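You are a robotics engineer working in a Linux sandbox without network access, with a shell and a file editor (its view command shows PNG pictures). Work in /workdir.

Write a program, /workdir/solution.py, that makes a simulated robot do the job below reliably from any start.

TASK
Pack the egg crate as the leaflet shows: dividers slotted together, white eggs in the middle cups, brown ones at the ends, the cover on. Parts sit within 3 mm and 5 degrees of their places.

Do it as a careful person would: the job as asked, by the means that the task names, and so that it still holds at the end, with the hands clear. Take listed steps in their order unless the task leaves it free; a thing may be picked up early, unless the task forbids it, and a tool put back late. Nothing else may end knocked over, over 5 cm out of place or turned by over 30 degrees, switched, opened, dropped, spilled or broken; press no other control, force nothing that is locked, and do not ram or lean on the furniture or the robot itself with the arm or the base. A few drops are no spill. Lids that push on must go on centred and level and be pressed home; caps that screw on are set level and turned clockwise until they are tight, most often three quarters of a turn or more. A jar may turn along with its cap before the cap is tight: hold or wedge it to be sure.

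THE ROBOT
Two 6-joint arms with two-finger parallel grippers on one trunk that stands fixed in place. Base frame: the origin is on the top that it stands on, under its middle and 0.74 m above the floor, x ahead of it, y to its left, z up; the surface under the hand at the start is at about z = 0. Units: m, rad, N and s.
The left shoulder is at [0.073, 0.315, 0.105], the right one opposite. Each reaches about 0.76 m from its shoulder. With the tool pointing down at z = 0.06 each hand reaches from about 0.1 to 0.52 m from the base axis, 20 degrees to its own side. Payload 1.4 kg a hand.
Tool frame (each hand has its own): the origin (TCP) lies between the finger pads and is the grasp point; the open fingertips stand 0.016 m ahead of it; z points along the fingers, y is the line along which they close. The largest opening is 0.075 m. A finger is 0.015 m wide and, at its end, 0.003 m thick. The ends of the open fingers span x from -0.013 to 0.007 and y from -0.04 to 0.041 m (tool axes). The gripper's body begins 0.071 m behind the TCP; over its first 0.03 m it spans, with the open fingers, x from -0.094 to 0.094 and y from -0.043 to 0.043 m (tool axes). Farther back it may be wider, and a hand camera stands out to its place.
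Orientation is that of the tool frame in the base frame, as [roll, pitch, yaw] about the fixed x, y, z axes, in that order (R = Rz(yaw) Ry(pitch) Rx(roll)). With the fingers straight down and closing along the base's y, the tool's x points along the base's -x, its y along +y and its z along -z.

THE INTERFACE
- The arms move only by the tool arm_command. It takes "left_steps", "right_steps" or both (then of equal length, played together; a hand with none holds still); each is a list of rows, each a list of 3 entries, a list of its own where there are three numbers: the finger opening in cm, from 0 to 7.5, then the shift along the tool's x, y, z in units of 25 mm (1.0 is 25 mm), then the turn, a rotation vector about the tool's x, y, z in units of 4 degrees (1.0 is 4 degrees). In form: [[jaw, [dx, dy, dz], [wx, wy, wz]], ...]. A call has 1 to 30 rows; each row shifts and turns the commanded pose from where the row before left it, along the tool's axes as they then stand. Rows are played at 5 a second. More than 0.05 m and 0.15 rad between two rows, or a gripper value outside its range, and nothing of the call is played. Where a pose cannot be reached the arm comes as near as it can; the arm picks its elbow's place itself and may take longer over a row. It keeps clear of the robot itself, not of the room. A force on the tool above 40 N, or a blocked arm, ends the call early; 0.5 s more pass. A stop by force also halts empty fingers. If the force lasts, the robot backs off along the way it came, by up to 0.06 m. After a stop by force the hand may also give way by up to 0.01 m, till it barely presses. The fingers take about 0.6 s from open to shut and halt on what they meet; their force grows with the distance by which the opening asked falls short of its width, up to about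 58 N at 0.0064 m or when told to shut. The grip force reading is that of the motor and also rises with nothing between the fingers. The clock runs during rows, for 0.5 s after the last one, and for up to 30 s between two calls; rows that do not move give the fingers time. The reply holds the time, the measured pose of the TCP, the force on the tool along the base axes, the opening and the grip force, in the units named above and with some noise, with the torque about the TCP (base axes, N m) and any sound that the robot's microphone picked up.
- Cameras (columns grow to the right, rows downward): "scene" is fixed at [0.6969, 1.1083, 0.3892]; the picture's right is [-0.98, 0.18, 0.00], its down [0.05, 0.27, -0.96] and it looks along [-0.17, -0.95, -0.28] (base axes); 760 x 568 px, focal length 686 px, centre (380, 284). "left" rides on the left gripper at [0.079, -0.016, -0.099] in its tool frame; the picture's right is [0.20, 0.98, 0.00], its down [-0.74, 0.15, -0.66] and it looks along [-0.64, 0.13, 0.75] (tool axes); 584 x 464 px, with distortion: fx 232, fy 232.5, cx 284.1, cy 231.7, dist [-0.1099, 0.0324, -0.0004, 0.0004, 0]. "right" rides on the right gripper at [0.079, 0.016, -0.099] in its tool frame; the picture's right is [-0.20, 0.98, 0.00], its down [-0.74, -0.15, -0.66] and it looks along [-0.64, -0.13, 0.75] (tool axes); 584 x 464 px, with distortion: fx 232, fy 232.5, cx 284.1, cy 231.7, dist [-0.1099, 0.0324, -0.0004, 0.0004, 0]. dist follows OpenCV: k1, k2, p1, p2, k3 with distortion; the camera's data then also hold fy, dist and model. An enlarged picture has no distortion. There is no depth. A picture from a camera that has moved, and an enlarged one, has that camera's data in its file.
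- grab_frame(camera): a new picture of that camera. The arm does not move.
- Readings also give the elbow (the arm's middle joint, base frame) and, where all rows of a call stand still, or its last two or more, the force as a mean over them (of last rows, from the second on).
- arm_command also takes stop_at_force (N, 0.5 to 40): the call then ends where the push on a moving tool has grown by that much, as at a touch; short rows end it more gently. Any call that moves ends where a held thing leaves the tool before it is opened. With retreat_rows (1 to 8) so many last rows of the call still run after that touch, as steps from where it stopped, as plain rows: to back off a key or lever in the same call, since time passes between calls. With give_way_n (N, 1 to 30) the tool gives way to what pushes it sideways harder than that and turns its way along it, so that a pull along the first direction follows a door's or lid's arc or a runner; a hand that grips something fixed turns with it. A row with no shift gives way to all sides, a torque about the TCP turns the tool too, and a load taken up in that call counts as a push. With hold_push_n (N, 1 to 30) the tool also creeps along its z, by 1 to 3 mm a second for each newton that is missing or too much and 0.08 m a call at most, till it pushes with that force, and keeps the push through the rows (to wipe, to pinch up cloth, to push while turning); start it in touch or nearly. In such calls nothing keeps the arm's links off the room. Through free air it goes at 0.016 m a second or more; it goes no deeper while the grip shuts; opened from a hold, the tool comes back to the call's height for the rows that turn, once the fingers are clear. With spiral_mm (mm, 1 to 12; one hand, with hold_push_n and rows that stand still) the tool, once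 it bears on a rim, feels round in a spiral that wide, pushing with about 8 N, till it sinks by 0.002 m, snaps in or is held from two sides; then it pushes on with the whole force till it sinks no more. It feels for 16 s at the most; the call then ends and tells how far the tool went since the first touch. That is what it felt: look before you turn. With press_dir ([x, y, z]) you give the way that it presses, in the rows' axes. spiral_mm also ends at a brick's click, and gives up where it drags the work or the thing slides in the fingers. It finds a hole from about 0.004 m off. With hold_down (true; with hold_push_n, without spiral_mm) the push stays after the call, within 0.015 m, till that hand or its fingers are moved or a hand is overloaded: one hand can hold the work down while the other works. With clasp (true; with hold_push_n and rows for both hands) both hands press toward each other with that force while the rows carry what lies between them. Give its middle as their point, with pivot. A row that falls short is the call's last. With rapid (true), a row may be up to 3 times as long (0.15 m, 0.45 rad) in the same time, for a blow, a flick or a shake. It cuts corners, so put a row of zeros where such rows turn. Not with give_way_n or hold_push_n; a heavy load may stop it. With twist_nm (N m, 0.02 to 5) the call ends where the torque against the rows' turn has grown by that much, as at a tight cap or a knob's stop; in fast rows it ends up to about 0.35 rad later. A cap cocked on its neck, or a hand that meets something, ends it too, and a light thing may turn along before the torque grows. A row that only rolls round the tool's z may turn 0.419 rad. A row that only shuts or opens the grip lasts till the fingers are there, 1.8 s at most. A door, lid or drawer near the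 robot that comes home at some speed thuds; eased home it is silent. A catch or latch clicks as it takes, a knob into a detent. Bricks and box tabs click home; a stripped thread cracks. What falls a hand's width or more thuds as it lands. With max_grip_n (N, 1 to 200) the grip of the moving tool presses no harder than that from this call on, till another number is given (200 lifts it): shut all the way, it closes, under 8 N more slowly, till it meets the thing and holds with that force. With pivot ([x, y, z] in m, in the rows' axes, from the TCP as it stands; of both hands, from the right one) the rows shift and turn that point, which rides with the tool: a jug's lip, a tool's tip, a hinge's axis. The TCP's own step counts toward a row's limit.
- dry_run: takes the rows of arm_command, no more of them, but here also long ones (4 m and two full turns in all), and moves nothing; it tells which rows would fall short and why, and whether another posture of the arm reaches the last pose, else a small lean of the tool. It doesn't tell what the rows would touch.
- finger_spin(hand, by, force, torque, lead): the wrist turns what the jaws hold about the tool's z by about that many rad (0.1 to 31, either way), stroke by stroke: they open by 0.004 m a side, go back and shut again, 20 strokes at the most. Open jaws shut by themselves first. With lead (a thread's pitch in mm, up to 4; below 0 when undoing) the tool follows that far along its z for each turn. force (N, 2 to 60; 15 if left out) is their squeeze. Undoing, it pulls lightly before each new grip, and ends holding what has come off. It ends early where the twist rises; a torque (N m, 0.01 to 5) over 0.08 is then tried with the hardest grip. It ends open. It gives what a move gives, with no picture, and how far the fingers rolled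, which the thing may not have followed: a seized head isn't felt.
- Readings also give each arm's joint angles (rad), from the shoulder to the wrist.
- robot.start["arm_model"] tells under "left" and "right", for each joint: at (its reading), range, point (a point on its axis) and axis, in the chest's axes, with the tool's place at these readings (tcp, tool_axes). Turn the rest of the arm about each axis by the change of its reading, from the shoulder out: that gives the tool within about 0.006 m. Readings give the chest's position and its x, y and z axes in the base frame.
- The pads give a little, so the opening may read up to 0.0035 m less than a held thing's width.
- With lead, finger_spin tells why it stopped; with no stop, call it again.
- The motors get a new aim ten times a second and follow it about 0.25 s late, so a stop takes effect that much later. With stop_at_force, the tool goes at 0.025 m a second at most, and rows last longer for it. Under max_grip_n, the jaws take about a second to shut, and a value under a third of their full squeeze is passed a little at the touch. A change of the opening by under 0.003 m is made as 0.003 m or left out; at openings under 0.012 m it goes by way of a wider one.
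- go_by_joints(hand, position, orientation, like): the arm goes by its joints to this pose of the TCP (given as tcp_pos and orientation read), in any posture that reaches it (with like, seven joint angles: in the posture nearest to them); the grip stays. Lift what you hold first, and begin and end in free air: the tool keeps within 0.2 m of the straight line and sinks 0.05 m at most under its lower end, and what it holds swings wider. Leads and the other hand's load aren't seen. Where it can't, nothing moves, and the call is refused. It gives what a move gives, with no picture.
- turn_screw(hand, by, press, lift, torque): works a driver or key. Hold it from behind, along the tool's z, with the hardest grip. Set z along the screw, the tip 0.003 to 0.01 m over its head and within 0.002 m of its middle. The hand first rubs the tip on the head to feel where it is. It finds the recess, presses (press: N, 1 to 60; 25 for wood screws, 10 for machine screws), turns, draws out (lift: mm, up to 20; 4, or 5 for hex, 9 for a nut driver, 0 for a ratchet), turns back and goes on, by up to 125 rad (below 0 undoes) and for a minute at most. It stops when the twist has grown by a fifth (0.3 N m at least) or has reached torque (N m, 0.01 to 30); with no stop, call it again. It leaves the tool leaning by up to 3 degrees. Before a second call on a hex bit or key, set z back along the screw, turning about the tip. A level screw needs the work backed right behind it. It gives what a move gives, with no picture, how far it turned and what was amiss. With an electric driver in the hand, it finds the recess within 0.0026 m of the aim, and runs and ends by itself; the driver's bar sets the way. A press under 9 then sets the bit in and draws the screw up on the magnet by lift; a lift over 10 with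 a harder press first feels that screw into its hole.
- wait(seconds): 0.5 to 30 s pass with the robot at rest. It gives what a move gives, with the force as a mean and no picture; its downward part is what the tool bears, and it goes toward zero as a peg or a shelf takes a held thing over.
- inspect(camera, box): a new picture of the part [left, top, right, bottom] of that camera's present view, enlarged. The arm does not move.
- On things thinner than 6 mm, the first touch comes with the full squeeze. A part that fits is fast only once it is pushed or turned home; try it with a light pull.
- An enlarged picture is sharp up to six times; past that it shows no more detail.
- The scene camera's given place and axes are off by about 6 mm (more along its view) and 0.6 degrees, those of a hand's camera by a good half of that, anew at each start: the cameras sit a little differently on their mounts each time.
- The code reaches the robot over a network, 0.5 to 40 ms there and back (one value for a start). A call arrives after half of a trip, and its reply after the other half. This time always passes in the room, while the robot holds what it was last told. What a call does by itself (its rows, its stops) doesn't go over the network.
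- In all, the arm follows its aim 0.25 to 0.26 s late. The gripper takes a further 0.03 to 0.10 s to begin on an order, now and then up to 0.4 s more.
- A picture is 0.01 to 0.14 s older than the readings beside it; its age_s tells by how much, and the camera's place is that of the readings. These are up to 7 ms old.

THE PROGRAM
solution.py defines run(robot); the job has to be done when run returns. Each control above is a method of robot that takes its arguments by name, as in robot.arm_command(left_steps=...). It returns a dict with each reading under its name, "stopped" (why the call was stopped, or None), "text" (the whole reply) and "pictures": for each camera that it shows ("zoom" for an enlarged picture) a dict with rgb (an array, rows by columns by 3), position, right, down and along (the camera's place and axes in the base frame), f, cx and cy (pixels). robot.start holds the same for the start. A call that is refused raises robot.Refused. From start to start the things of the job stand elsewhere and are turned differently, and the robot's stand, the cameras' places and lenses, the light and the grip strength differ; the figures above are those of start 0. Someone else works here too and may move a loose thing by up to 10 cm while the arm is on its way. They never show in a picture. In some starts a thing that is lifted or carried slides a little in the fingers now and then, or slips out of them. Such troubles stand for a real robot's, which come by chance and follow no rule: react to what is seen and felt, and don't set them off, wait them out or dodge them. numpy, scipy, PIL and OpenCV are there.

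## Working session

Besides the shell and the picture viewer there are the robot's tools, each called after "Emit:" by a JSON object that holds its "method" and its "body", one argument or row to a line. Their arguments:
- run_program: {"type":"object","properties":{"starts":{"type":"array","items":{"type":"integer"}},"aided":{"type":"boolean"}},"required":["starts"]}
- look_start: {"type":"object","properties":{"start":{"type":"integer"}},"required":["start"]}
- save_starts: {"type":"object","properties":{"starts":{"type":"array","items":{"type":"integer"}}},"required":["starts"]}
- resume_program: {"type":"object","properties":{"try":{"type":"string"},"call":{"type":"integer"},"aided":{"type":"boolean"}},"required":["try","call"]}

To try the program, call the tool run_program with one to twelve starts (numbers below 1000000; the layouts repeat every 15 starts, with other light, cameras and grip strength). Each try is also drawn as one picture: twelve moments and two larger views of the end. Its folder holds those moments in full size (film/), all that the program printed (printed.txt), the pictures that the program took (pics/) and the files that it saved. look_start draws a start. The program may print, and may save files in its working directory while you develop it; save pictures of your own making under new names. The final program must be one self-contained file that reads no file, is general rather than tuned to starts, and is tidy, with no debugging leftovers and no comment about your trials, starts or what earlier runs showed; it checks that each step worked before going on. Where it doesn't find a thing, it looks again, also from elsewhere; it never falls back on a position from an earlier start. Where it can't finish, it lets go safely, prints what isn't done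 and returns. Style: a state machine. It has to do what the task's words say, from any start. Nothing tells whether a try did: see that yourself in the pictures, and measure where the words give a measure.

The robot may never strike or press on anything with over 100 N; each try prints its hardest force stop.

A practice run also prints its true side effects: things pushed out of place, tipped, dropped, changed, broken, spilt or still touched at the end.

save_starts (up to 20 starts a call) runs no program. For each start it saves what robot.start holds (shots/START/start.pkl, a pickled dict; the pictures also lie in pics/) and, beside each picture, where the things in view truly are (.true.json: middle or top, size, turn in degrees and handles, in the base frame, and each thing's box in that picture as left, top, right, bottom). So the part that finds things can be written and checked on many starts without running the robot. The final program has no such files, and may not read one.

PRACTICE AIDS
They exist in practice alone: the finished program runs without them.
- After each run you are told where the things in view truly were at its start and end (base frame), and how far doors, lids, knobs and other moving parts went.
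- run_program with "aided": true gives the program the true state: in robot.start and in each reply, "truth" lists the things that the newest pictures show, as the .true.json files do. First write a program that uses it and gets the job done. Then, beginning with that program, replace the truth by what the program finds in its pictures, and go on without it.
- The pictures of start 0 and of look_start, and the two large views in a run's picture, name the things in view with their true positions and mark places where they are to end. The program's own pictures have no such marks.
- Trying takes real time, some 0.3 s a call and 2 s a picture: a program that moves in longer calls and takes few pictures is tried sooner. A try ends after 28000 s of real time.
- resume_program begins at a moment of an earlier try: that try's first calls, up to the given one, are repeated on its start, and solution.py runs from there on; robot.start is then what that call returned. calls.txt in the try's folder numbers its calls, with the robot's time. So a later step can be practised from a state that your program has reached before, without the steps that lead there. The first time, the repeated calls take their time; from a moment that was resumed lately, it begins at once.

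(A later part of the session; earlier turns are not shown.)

View /workdir/v/m0.png

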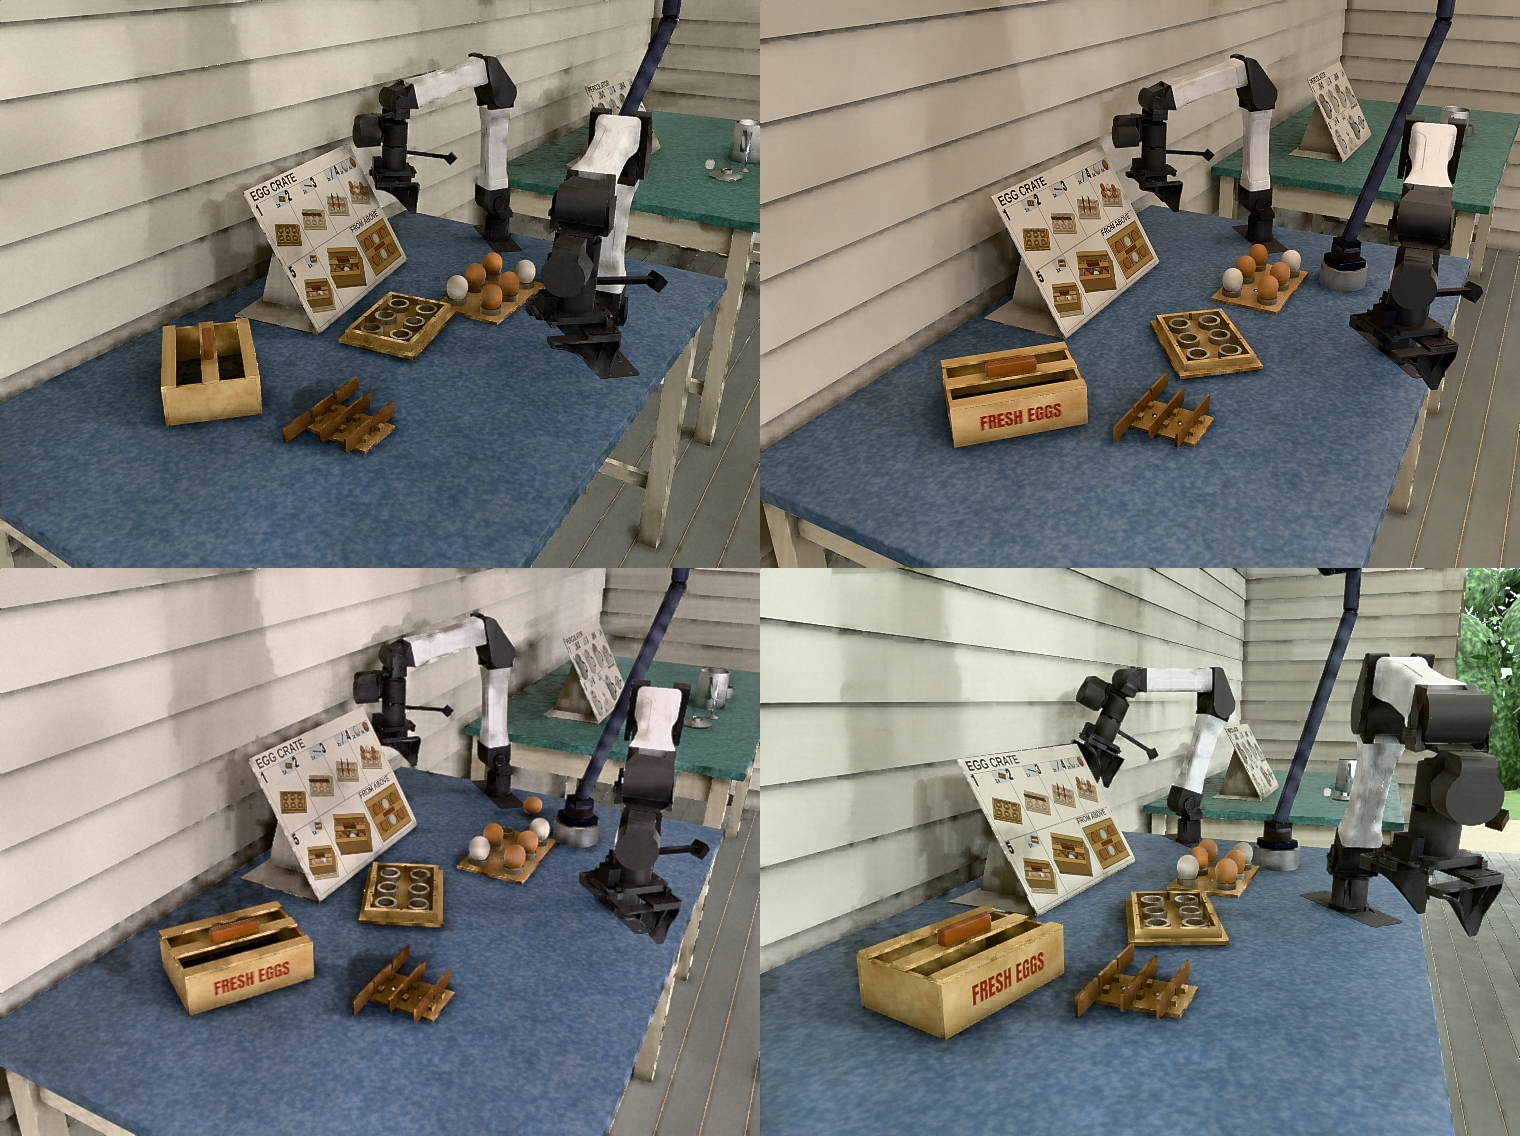

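View /workdir/v/m1.png

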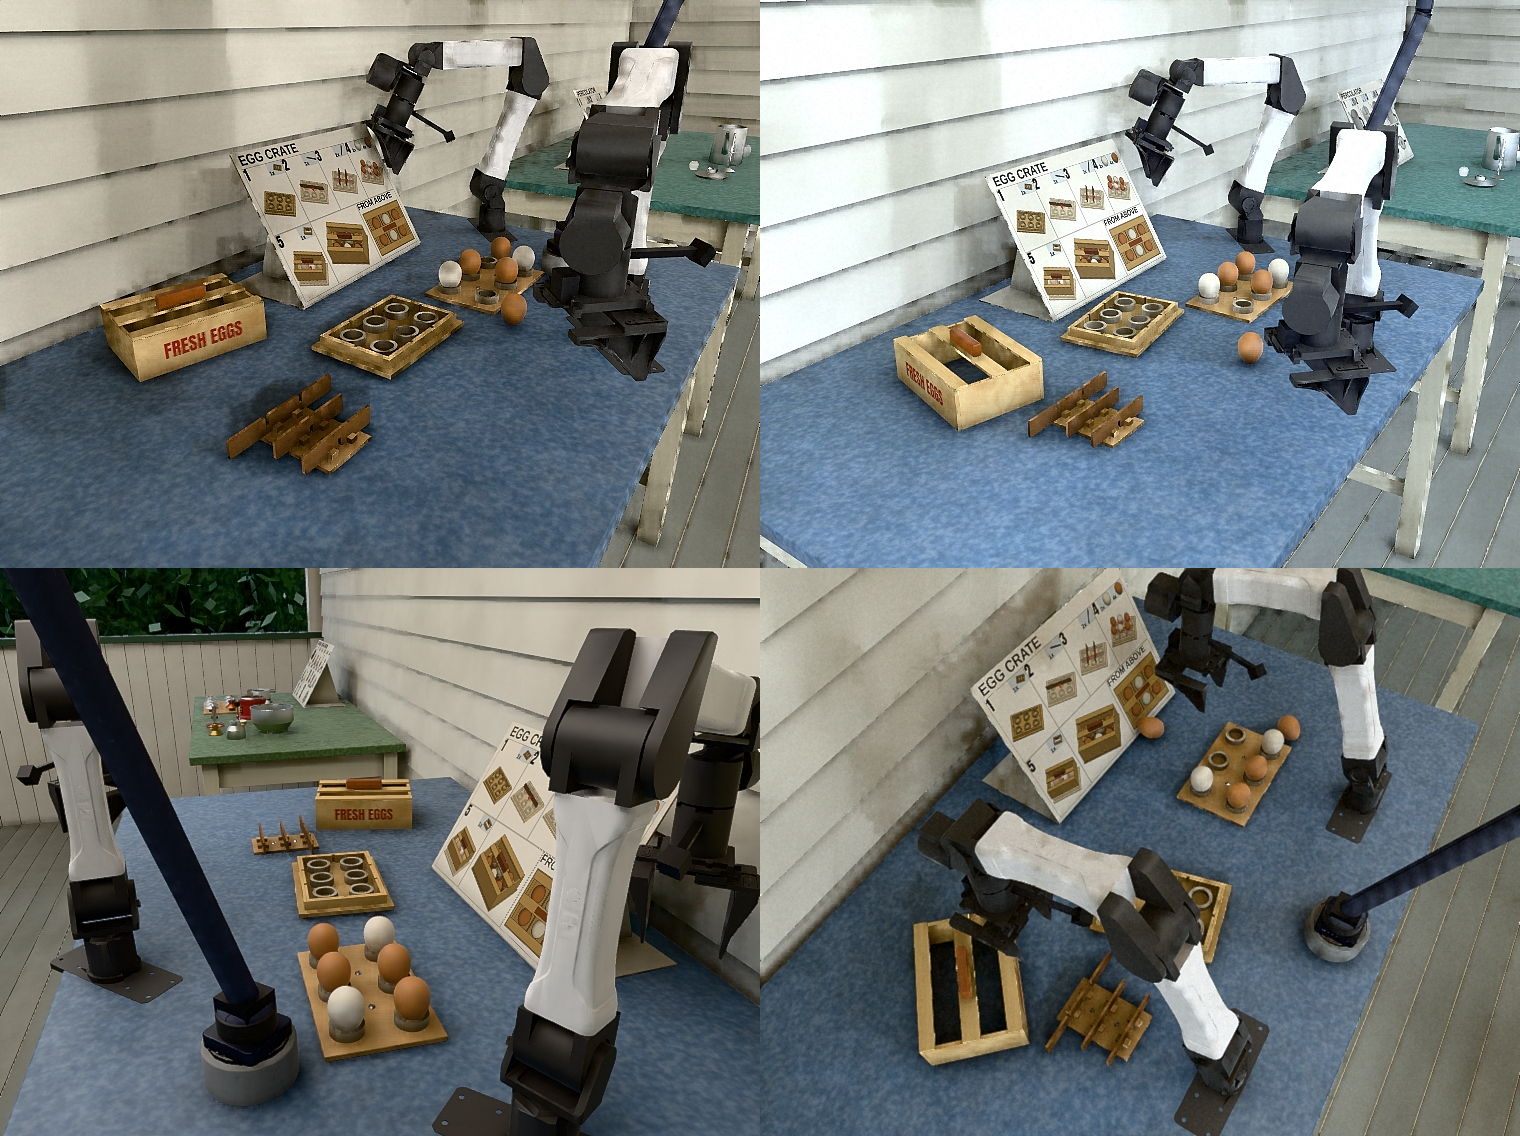

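View /workdir/v/m2.png

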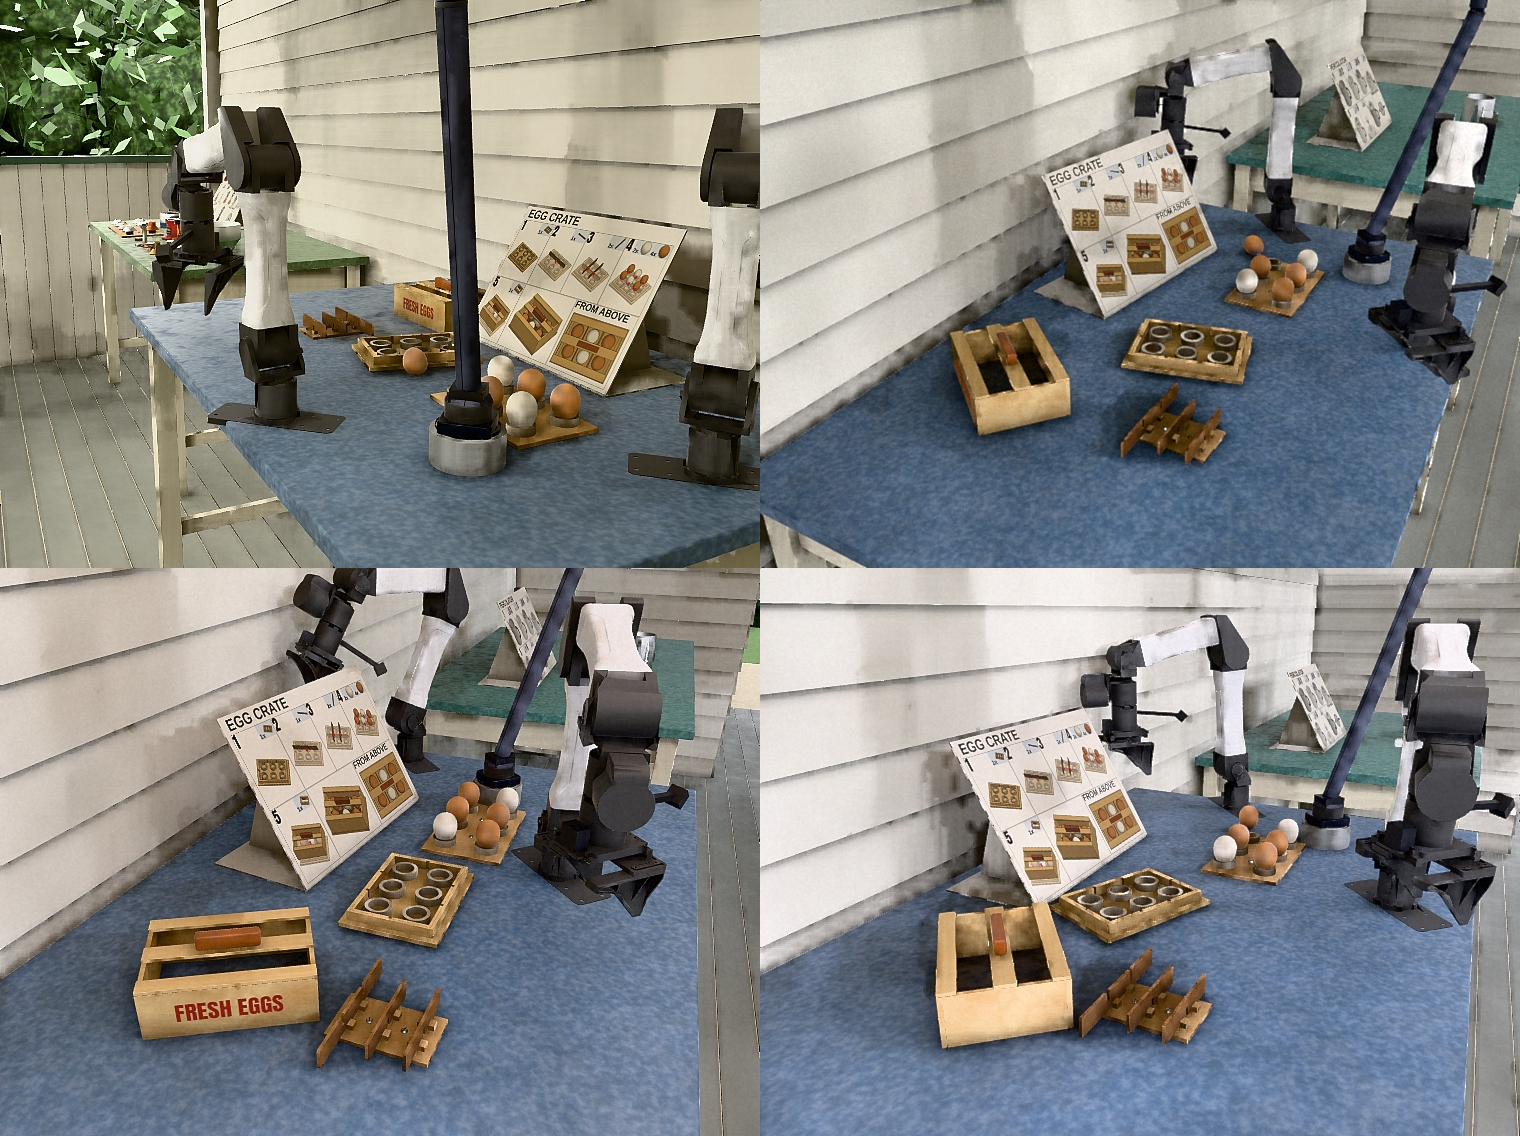

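View /workdir/v/m3.png

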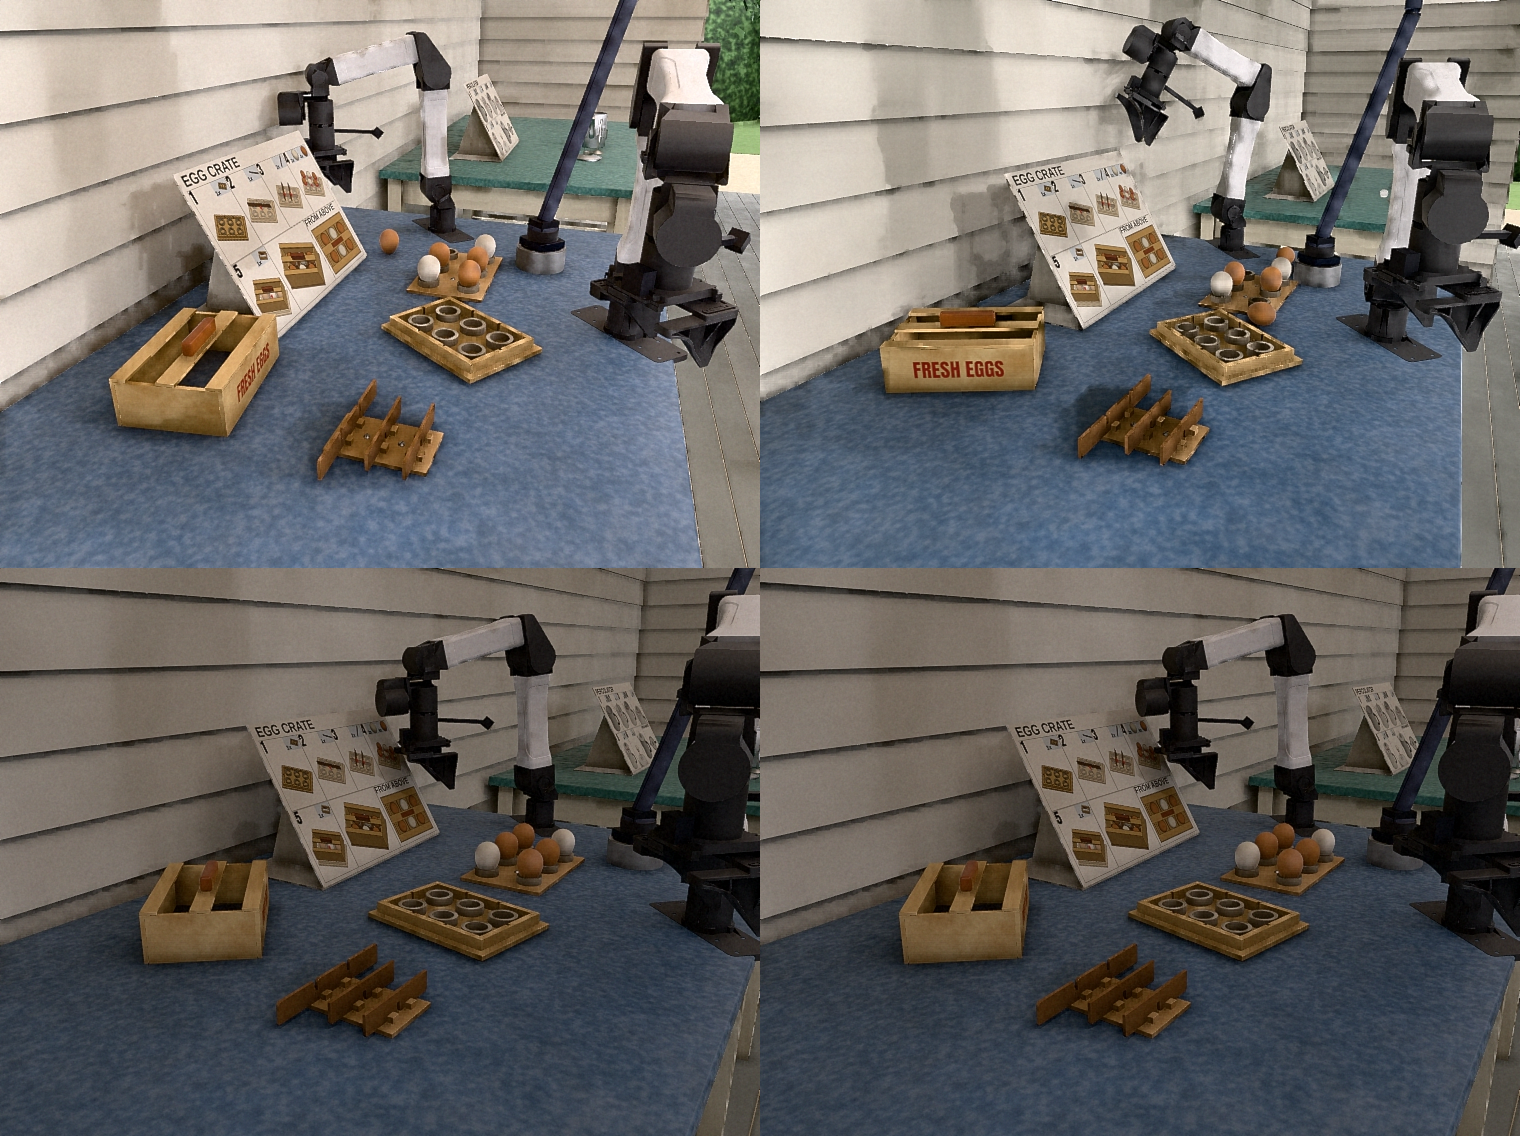

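```bash
cd /workdir; cat > solution.py <<'E'
import numpy as np
def run(robot):
    print(robot.start.keys())
    tr=robot.start.get('truth')
    print(tr)
    import json
    boxes={'leaflet':[235,125,445,325],'crate':[360,300,560,400],'div':[265,365,440,480],'cover':[130,280,280,405],'eggs':[450,245,590,335]}
    for k,b in boxes.items():
        r=robot.inspect(camera='scene',box=b)
        print(k,r['t'],{a:(v.shape if a=='rgb' else v) for a,v in r['pictures']['zoom'].items()})
        print(r['text'])
    r=robot.inspect(camera='scene',box=[245,135,405,240])
    r=robot.inspect(camera='left',box=[150,120,420,330])
    print({a:(v.shape if a=='rgb' else v) for a,v in r['pictures']['zoom'].items()})
    r=robot.arm_command(left_steps=[[7.5,[0,0,-1],[0,0,0]]]*4)
    print(r['text']); print(r.keys(), r['pictures'].keys())
    print(r['truth'])
    r=robot.dry_run(left_steps=[[7.5,[-20,0,-1],[0,0,0]]]*4)
    print(r)
    print([m for m in dir(robot) if not m.startswith('_')])
E
```

```text
(no output)
```

Emit:
{"method": "run_program", "body": {
  "starts": [0],
  "aided": true
}}

```text
start 0: the program crashed; ended at 0 s after 1 calls; force stops 0; side effects: none; picture: runs/002_start0/film.png
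truly, at the start (base frame, m): egg crate middle [0.414, 0.224, 0.014], turned 123.0 degrees; long divider middle [0.619, 0.4, 0.019], turned -135.0 degrees; short divider middle [0.555, 0.463, 0.019], turned -135.0 degrees; short divider middle [0.587, 0.431, 0.019], turned -135.0 degrees; brown hen egg middle [0.247, -0.021, 0.038], turned -135.0 degrees; white hen egg middle [0.302, 0.035, 0.038], turned -135.0 degrees; brown hen egg middle [0.192, -0.076, 0.038], turned -135.0 degrees; brown hen egg middle [0.247, 0.09, 0.038], turned -135.0 degrees; white hen egg middle [0.136, -0.021, 0.038], turned -135.0 degrees; brown hen egg middle [0.192, 0.035, 0.038], turned -135.0 degrees; crate cover middle [0.762, 0.174, 0.047], turned -95.0 degrees; leaflet middle [0.516, -0.177, 0.133], turned -133.0 degrees
truly, at the end (base frame, m): egg crate middle [0.414, 0.224, 0.014], turned 123.0 degrees; long divider middle [0.619, 0.4, 0.019], turned -135.0 degrees; short divider middle [0.555, 0.463, 0.019], turned -135.0 degrees; short divider middle [0.587, 0.431, 0.019], turned -135.0 degrees; brown hen egg middle [0.247, -0.021, 0.038], turned -135.0 degrees; white hen egg middle [0.302, 0.035, 0.038], turned -135.0 degrees; brown hen egg middle [0.192, -0.076, 0.038], turned -135.0 degrees; brown hen egg middle [0.247, 0.09, 0.038], turned -135.0 degrees; white hen egg middle [0.136, -0.021, 0.038], turned -135.0 degrees; brown hen egg middle [0.192, 0.035, 0.038], turned -135.0 degrees; crate cover middle [0.762, 0.174, 0.047], turned -95.0 degrees; leaflet middle [0.516, -0.177, 0.133], turned -133.0 degrees
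ntation', 'left_ft_force', 'left_wrist_torque', 'left_grip_width', 'left_grasp_force', 'left_joint angles', 'left_elbow', 'right_tcp_pos', 'right_orientation', 'right_ft_force', 'right_wrist_torque', 'right_grip_width', 'right_grasp_force', 'right_joint angles', 'right_elbow', 'chest position', 'chest axes', 'truth', 'pictures', 'arm_model'])
[{'name': 'egg crate', 'centre': [0.414, 0.224, 0.014], 'size': [0.214, 0.154, 0.027], 'yaw': 123.0, 'tilt': 0, 'foot_top_z': [0.0, 0.027]}, {'name': 'long divider', 'centre': [0.619, 0.4, 0.019], 'size': [0.183, 0.004, 0.026], 'yaw': -135.0, 'tilt': 0, 'foot_top_z': [0.006, 0.032]}, {'name': 'short divider', 'centre': [0.555, 0.463, 0.019], 'size': [0.123, 0.004, 0.026], 'yaw': -135.0, 'tilt': 0, 'foot_top_z': [0.006, 0.032]}, {'name': 'short divider', 'centre': [0.587, 0.431, 0.019], 'size': [0.123, 0.004, 0.026], 'yaw': -135.0, 'tilt': 0, 'foot_top_z': [0.006, 0.032]}, {'name': 'brown hen egg', 'centre': [0.247, -0.021, 0.038], 'size': [0.043, 0.043, 0.057], 'yaw': -135.0, 'tilt': 0, 'foot_top_z': [0.01, 0.066]}, {'name': 'white hen egg', 'centre': [0.302, 0.035, 0.038], 'size': [0.043, 0.043, 0.057], 'yaw': -135.0, 'tilt': 0, 'foot_top_z': [0.01, 0.066]}, {'name': 'brown hen egg', 'centre': [0.192, -0.076, 0.038], 'size': [0.043, 0.043, 0.057], 'yaw': -135.0, 'tilt': 0, 'foot_top_z': [0.01, 0.066]}, {'name': 'brown hen egg', 'centre': [0.247, 0.09, 0.038], 'size': [0.043, 0.043, 0.057], 'yaw': -135.0, 'tilt': 0, 'foot_top_z': [0.01, 0.066]}, {'name': 'white hen egg', 'centre': [0.136, -0.021, 0.038], 'size': [0.043, 0.043, 0.057], 'yaw': -135.0, 'tilt': 0, 'foot_top_z': [0.01, 0.066]}, {'name': 'brown hen egg', 'centre': [0.192, 0.035, 0.038], 'size': [0.043, 0.043, 0.057], 'yaw': -135.0, 'tilt': 0, 'foot_top_z': [0.01, 0.066]},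 {'name': 'crate cover', 'centre': [0.762, 0.174, 0.047], 'size': [0.209, 0.149, 0.093], 'yaw': -95.0, 'tilt': 0, 'foot_top_z': [0.0, 0.093]}, {'name': 'leaflet', 'centre': [0.516, -0.177, 0.133], 'size': [0.42, 0.193, 0.265], 'yaw': -133.0, 'tilt': 0, 'foot_top_z': [0.0, 0.265]}]
Traceback (most recent call last):
  File "solution.py", line 10, in run
    print(k,r['t'],{a:(v.shape if a=='rgb' else v) for a,v in r['pictures']['zoom'].items()})
            ~^^^^^
KeyError: 't'
```

```bash
cd /workdir; sed -i "s/r\['t'\],//" solution.py; ls runs/002_start0 runs/002_start0/*/
```

```text
runs/002_start0:
calls.txt
film
film.png
pics
printed.txt
solution.py

runs/002_start0/film/:
00_0s.png
01_0s.png
02_0s.png
03_0s.png
04_0s.png
05_0s.png
06_0s.png
07_0s.png
08_0s.png
09_0s.png
10_0s.png
11_0s.png

runs/002_start0/pics/:
000_left.json
000_left.png
000_right.json
000_right.png
000_scene.json
000_scene.png
001_zoom.json
001_zoom.png
```

Emit:
{"method": "run_program", "body": {
  "starts": [0],
  "aided": true
}}

```text
start 0: the program ran to its end; ended at 1 s after 9 calls; force stops 0; side effects: none; picture: runs/003_start0/film.png
truly, at the start (base frame, m): egg crate middle [0.414, 0.224, 0.014], turned 123.0 degrees; long divider middle [0.619, 0.4, 0.019], turned -135.0 degrees; short divider middle [0.555, 0.463, 0.019], turned -135.0 degrees; short divider middle [0.587, 0.431, 0.019], turned -135.0 degrees; brown hen egg middle [0.247, -0.021, 0.038], turned -135.0 degrees; white hen egg middle [0.302, 0.035, 0.038], turned -135.0 degrees; brown hen egg middle [0.192, -0.076, 0.038], turned -135.0 degrees; brown hen egg middle [0.247, 0.09, 0.038], turned -135.0 degrees; white hen egg middle [0.136, -0.021, 0.038], turned -135.0 degrees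; brown hen egg middle [0.192, 0.035, 0.038], turned -135.0 degrees; crate cover middle [0.762, 0.174, 0.047], turned -95.0 degrees; leaflet middle [0.516, -0.177, 0.133], turned -133.0 degrees
truly, at the end (base frame, m): egg crate middle [0.414, 0.224, 0.014], turned 123.0 degrees; long divider middle [0.619, 0.4, 0.019], turned -135.0 degrees; short divider middle [0.555, 0.463, 0.019], turned -135.0 degrees; short divider middle [0.587, 0.431, 0.019], turned -135.0 degrees; brown hen egg middle [0.247, -0.021, 0.038], turned -135.0 degrees; white hen egg middle [0.302, 0.035, 0.038], turned -135.0 degrees; brown hen egg middle [0.192, -0.076, 0.038], turned -135.0 degrees; brown hen egg middle [0.247, 0.09, 0.038], turned -135.0 degrees; white hen egg middle [0.136, -0.021, 0.038], turned -135.0 degrees; brown hen egg middle [0.192, 0.035, 0.038], turned -135.0 degrees; crate cover middle [0.762, 0.174, 0.047], turned -95.0 degrees; leaflet middle [0.516, -0.177, 0.133], turned -133.0 degrees
': -135.0, 'tilt': 0, 'foot_top_z': [0.01, 0.066]}, {'name': 'crate cover', 'centre': [0.762, 0.174, 0.047], 'size': [0.209, 0.149, 0.093], 'yaw': -95.0, 'tilt': 0, 'foot_top_z': [0.0, 0.093]}, {'name': 'leaflet', 'centre': [0.516, -0.177, 0.133], 'size': [0.42, 0.193, 0.265], 'yaw': -133.0, 'tilt': 0, 'foot_top_z': [0.0, 0.265]}]
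{'stopped': None, 'text': 'left hand would fall short: row 1, 2, 3, 4 (row 1: joint 4 at its end (1 is at the shoulder); short by 0.478 m and 0.0 rad; no clear posture reaches the last pose from here)', 'left hand would fall short': 'row 1, 2, 3, 4 (row 1: joint 4 at its end (1 is at the shoulder); short by 0.478 m and 0.0 rad; no clear posture reaches the last pose from here)', 'truth': [{'name': 'egg crate', 'centre': [0.414, 0.224, 0.014], 'size': [0.214, 0.154, 0.027], 'yaw': 123.0, 'tilt': 0, 'foot_top_z': [0.0, 0.027]}, {'name': 'long divider', 'centre': [0.619, 0.4, 0.019], 'size': [0.183, 0.004, 0.026], 'yaw': -135.0, 'tilt': 0, 'foot_top_z': [0.006, 0.032]}, {'name': 'short divider', 'centre': [0.555, 0.463, 0.019], 'size': [0.123, 0.004, 0.026], 'yaw': -135.0, 'tilt': 0, 'foot_top_z': [0.006, 0.032]}, {'name': 'short divider', 'centre': [0.587, 0.431, 0.019], 'size': [0.123, 0.004, 0.026], 'yaw': -135.0, 'tilt': 0, 'foot_top_z': [0.006, 0.032]}, {'name': 'brown hen egg', 'centre': [0.247, -0.021, 0.038], 'size': [0.043, 0.043, 0.057], 'yaw': -135.0, 'tilt': 0, 'foot_top_z': [0.01, 0.066]}, {'name': 'white hen egg', 'centre': [0.302, 0.035, 0.038], 'size': [0.043, 0.043, 0.057], 'yaw': -135.0, 'tilt': 0, 'foot_top_z': [0.01, 0.066]}, {'name': 'brown hen egg', 'centre': [0.192, -0.076, 0.038], 'size': [0.043, 0.043, 0.057], 'yaw': -135.0, 'tilt': 0, 'foot_top_z': [0.01, 0.066]}, {'name': 'brown hen egg', 'centre': [0.247, 0.09, 0.038], 'size': [0.043, 0.043, 0.057], 'yaw': -135.0, 'tilt': 0, 'foot_top_z': [0.01, 0.066]}, {'name': 'white hen egg', 'centre': [0.136, -0.021, 0.038], 'size': [0.043, 0.043, 0.057], 'yaw': -135.0, 'tilt': 0, 'foot_top_z': [0.01, 0.066]}, {'name': 'brown hen egg', 'centre': [0.192, 0.035, 0.038], 'size': [0.043, 0.043, 0.057], 'yaw': -135.0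, 'tilt': 0, 'foot_top_z': [0.01, 0.066]}, {'name': 'crate cover', 'centre': [0.762, 0.174, 0.047], 'size': [0.209, 0.149, 0.093], 'yaw': -95.0, 'tilt': 0, 'foot_top_z': [0.0, 0.093]}, {'name': 'leaflet', 'centre': [0.516, -0.177, 0.133], 'size': [0.42, 0.193, 0.265], 'yaw': -133.0, 'tilt': 0, 'foot_top_z': [0.0, 0.265]}], 'pictures': {}}
['Refused', 'start']
```

```bash
cd /workdir; R=runs/003_start0; cut -c1-600 $R/printed.txt | sed -n 3,45p; cat $R/calls.txt | cut -c1-200; ls $R/pics; python3 -c "
import cv2,glob
for f in sorted(glob.glob('$R/pics/*zoom.png')): print(f,cv2.imread(f).shape)"
```

```text
leaflet {'position': array([0.6969, 1.1083, 0.3892]), 'right': array([-0.9836,  0.1801,  0.    ]), 'down': array([ 0.0497,  0.2713, -0.9612]), 'along': array([-0.1731, -0.9455, -0.2758]), 'f': 1948.6, 'cx': 493.6, 'cy': 451.6, 'age_s': 0.041, 'rgb': (568, 760, 3)}
2.84 times; it has an f, cx and cy of its own
crate {'position': array([0.6969, 1.1083, 0.3892]), 'right': array([-0.9836,  0.1801,  0.    ]), 'down': array([ 0.0497,  0.2713, -0.9612]), 'along': array([-0.1731, -0.9455, -0.2758]), 'f': 2607.3, 'cx': 76.0, 'cy': 33.2, 'age_s': 0.061, 'rgb': (568, 760, 3)}
3.80 times; it has an f, cx and cy of its own
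div {'position': array([0.6969, 1.1083, 0.3892]), 'right': array([-0.9836,  0.1801,  0.    ]), 'down': array([ 0.0497,  0.2713, -0.9612]), 'along': array([-0.1731, -0.9455, -0.2758]), 'f': 2979.8, 'cx': 499.4, 'cy': -317.5, 'age_s': 0.081, 'rgb': (568, 760, 3)}
4.34 times; it has an f, cx and cy of its own
cover {'position': array([0.6969, 1.1083, 0.3892]), 'right': array([-0.9836,  0.1801,  0.    ]), 'down': array([ 0.0497,  0.2713, -0.9612]), 'along': array([-0.1731, -0.9455, -0.2758]), 'f': 3117.8, 'cx': 1175.2, 'cy': 18.2, 'age_s': 0.091, 'rgb': (568, 760, 3)}
4.54 times; it has an f, cx and cy of its own
eggs {'position': array([0.6969, 1.1083, 0.3892]), 'right': array([-0.9836,  0.1801,  0.    ]), 'down': array([ 0.0497,  0.2713, -0.9612]), 'along': array([-0.1731, -0.9455, -0.2758]), 'f': 3724.7, 'cx': -380.0, 'cy': 251.4, 'age_s': 0.054, 'rgb': (568, 760, 3)}
5.43 times; it has an f, cx and cy of its own
{'position': array([0.1179, 0.5072, 0.2247]), 'right': array([-0.2031,  0.9791,  0.0116]), 'down': array([0.7423, 0.1462, 0.6539]), 'along': array([ 0.6386,  0.1414, -0.7565]), 'f': 473.5, 'cx': 290.1, 'cy': 245.7, 'age_s': 0.024, 'rgb': (462, 584, 3)}
t: 1.3
left_tcp_pos: [0.1973, 0.5249, 0.1793]
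left_orientation: [3.128, -0.004, -3.14]
left_ft_force: [1.0, 0.6, 0.6]
left_wrist_torque: [0.04, -0.01, 0.03]
left_grip_width: 0.075
left_grasp_force: 0.1
left_joint angles: [-0.885, 0.077, 0.0, 1.529, 1.527, 1.583, -0.883]
left_elbow: [0.0861, 0.3311, 0.3681]
left hand out of reach, approached as far as the arm can: row 3 (row 3: joint 4 at its end (1 is at the shoulder); short by 0.021 m and 0.0 rad)
right_tcp_pos: [0.2983, -0.2432, 0.1272]
right_orientation: [3.138, -0.012, 3.14]
right_ft_force: [0.6, 0.1, 0.4]
right_wrist_torque: [0.01, -0.03, -0.02]
right_grip_width: 0.075
right_grasp_force: 0.2
right_joint angles: [0.195, 0.07, 0.0, 1.747, 1.335, 1.566, 0.197]
right_elbow: [0.0981, -0.2928, 0.3681]
left joints allow a turn about the tool's z of: [1.047, -3.142]
chest position: [-0.0, -0.0001, 0.1051]
chest axes: [[1.0, 0.0, 0.0], [0.0, 1.0, 0.0], [0.0, 0.0, 1.0]]
dict_keys(['stopped', 'text', 't', 'left_tcp_pos', 'left_orientation', 'left_ft_force', 'left_wrist_torque', 'left_grip_width', 'left_grasp_force', 'left_joint angles', 'left_elbow', 'left hand out of reach, approached as far as the arm can', 'right_tcp_pos', 'right_orientation', 'right_ft_force', 'right_wrist_torque', 'right_grip_width', 'right_grasp_force', 'right_joint angles', 'right_elbow', "left joints allow a turn about the tool's z of", 'chest position', 'chest axes', 'truth', 'pictures']) dict_keys([])
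[{'name': 'egg crate', 'centre': [0.414, 0.224, 0.014], 'size': [0.214, 0.154, 0.027], 'yaw': 123.0, 'tilt': 0, 'foot_top_z': [0.0, 0.027]}, {'name': 'long divider', 'centre': [0.619, 0.4, 0.019], 'size': [0.183, 0.004, 0.026], 'yaw': -135.0, 'tilt': 0, 'foot_top_z': [0.006, 0.032]}, {'name': 'short divider', 'centre': [0.555, 0.463, 0.019], 'size': [0.123, 0.004, 0.026], 'yaw': -135.0, 'tilt': 0, 'foot_top_z': [0.006, 0.032]}, {'name': 'short divider', 'centre': [0.587, 0.431, 0.019], 'size': [0.123, 0.004, 0.026], 'yaw': -135.0, 'tilt': 0, 'foot_top_z': [0.006, 0.032]}, {'name': 'brown hen e
{'stopped': None, 'text': 'left hand would fall short: row 1, 2, 3, 4 (row 1: joint 4 at its end (1 is at the shoulder); short by 0.478 m and 0.0 rad; no clear posture reaches the last pose from here)', 'left hand would fall short': 'row 1, 2, 3, 4 (row 1: joint 4 at its end (1 is at the shoulder); short by 0.478 m and 0.0 rad; no clear posture reaches the last pose from here)', 'truth': [{'name': 'egg crate', 'centre': [0.414, 0.224, 0.014], 'size': [0.214, 0.154, 0.027], 'yaw': 123.0, 'tilt': 0, 'foot_top_z': [0.0, 0.027]}, {'name': 'long divider', 'centre': [0.619, 0.4, 0.019], 'size': [0.1
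['Refused', 'start']
1 0.1 s inspect
2 0.1 s inspect
3 0.1 s inspect
4 0.1 s inspect
5 0.1 s inspect
6 0.1 s inspect
7 0.2 s inspect
8 1.3 s arm_command
9 1.3 s dry_run
000_left.json
000_left.png
000_right.json
000_right.png
000_scene.json
000_scene.png
001_zoom.json
001_zoom.png
002_zoom.json
002_zoom.png
003_zoom.json
003_zoom.png
004_zoom.json
004_zoom.png
005_zoom.json
005_zoom.png
006_zoom.json
006_zoom.png
007_zoom.json
007_zoom.png
runs/003_start0/pics/001_zoom.png (568, 760, 3)
runs/003_start0/pics/002_zoom.png (568, 760, 3)
runs/003_start0/pics/003_zoom.png (568, 760, 3)
runs/003_start0/pics/004_zoom.png (568, 760, 3)
runs/003_start0/pics/005_zoom.png (568, 760, 3)
runs/003_start0/pics/006_zoom.png (568, 760, 3)
runs/003_start0/pics/007_zoom.png (462, 584, 3)
```

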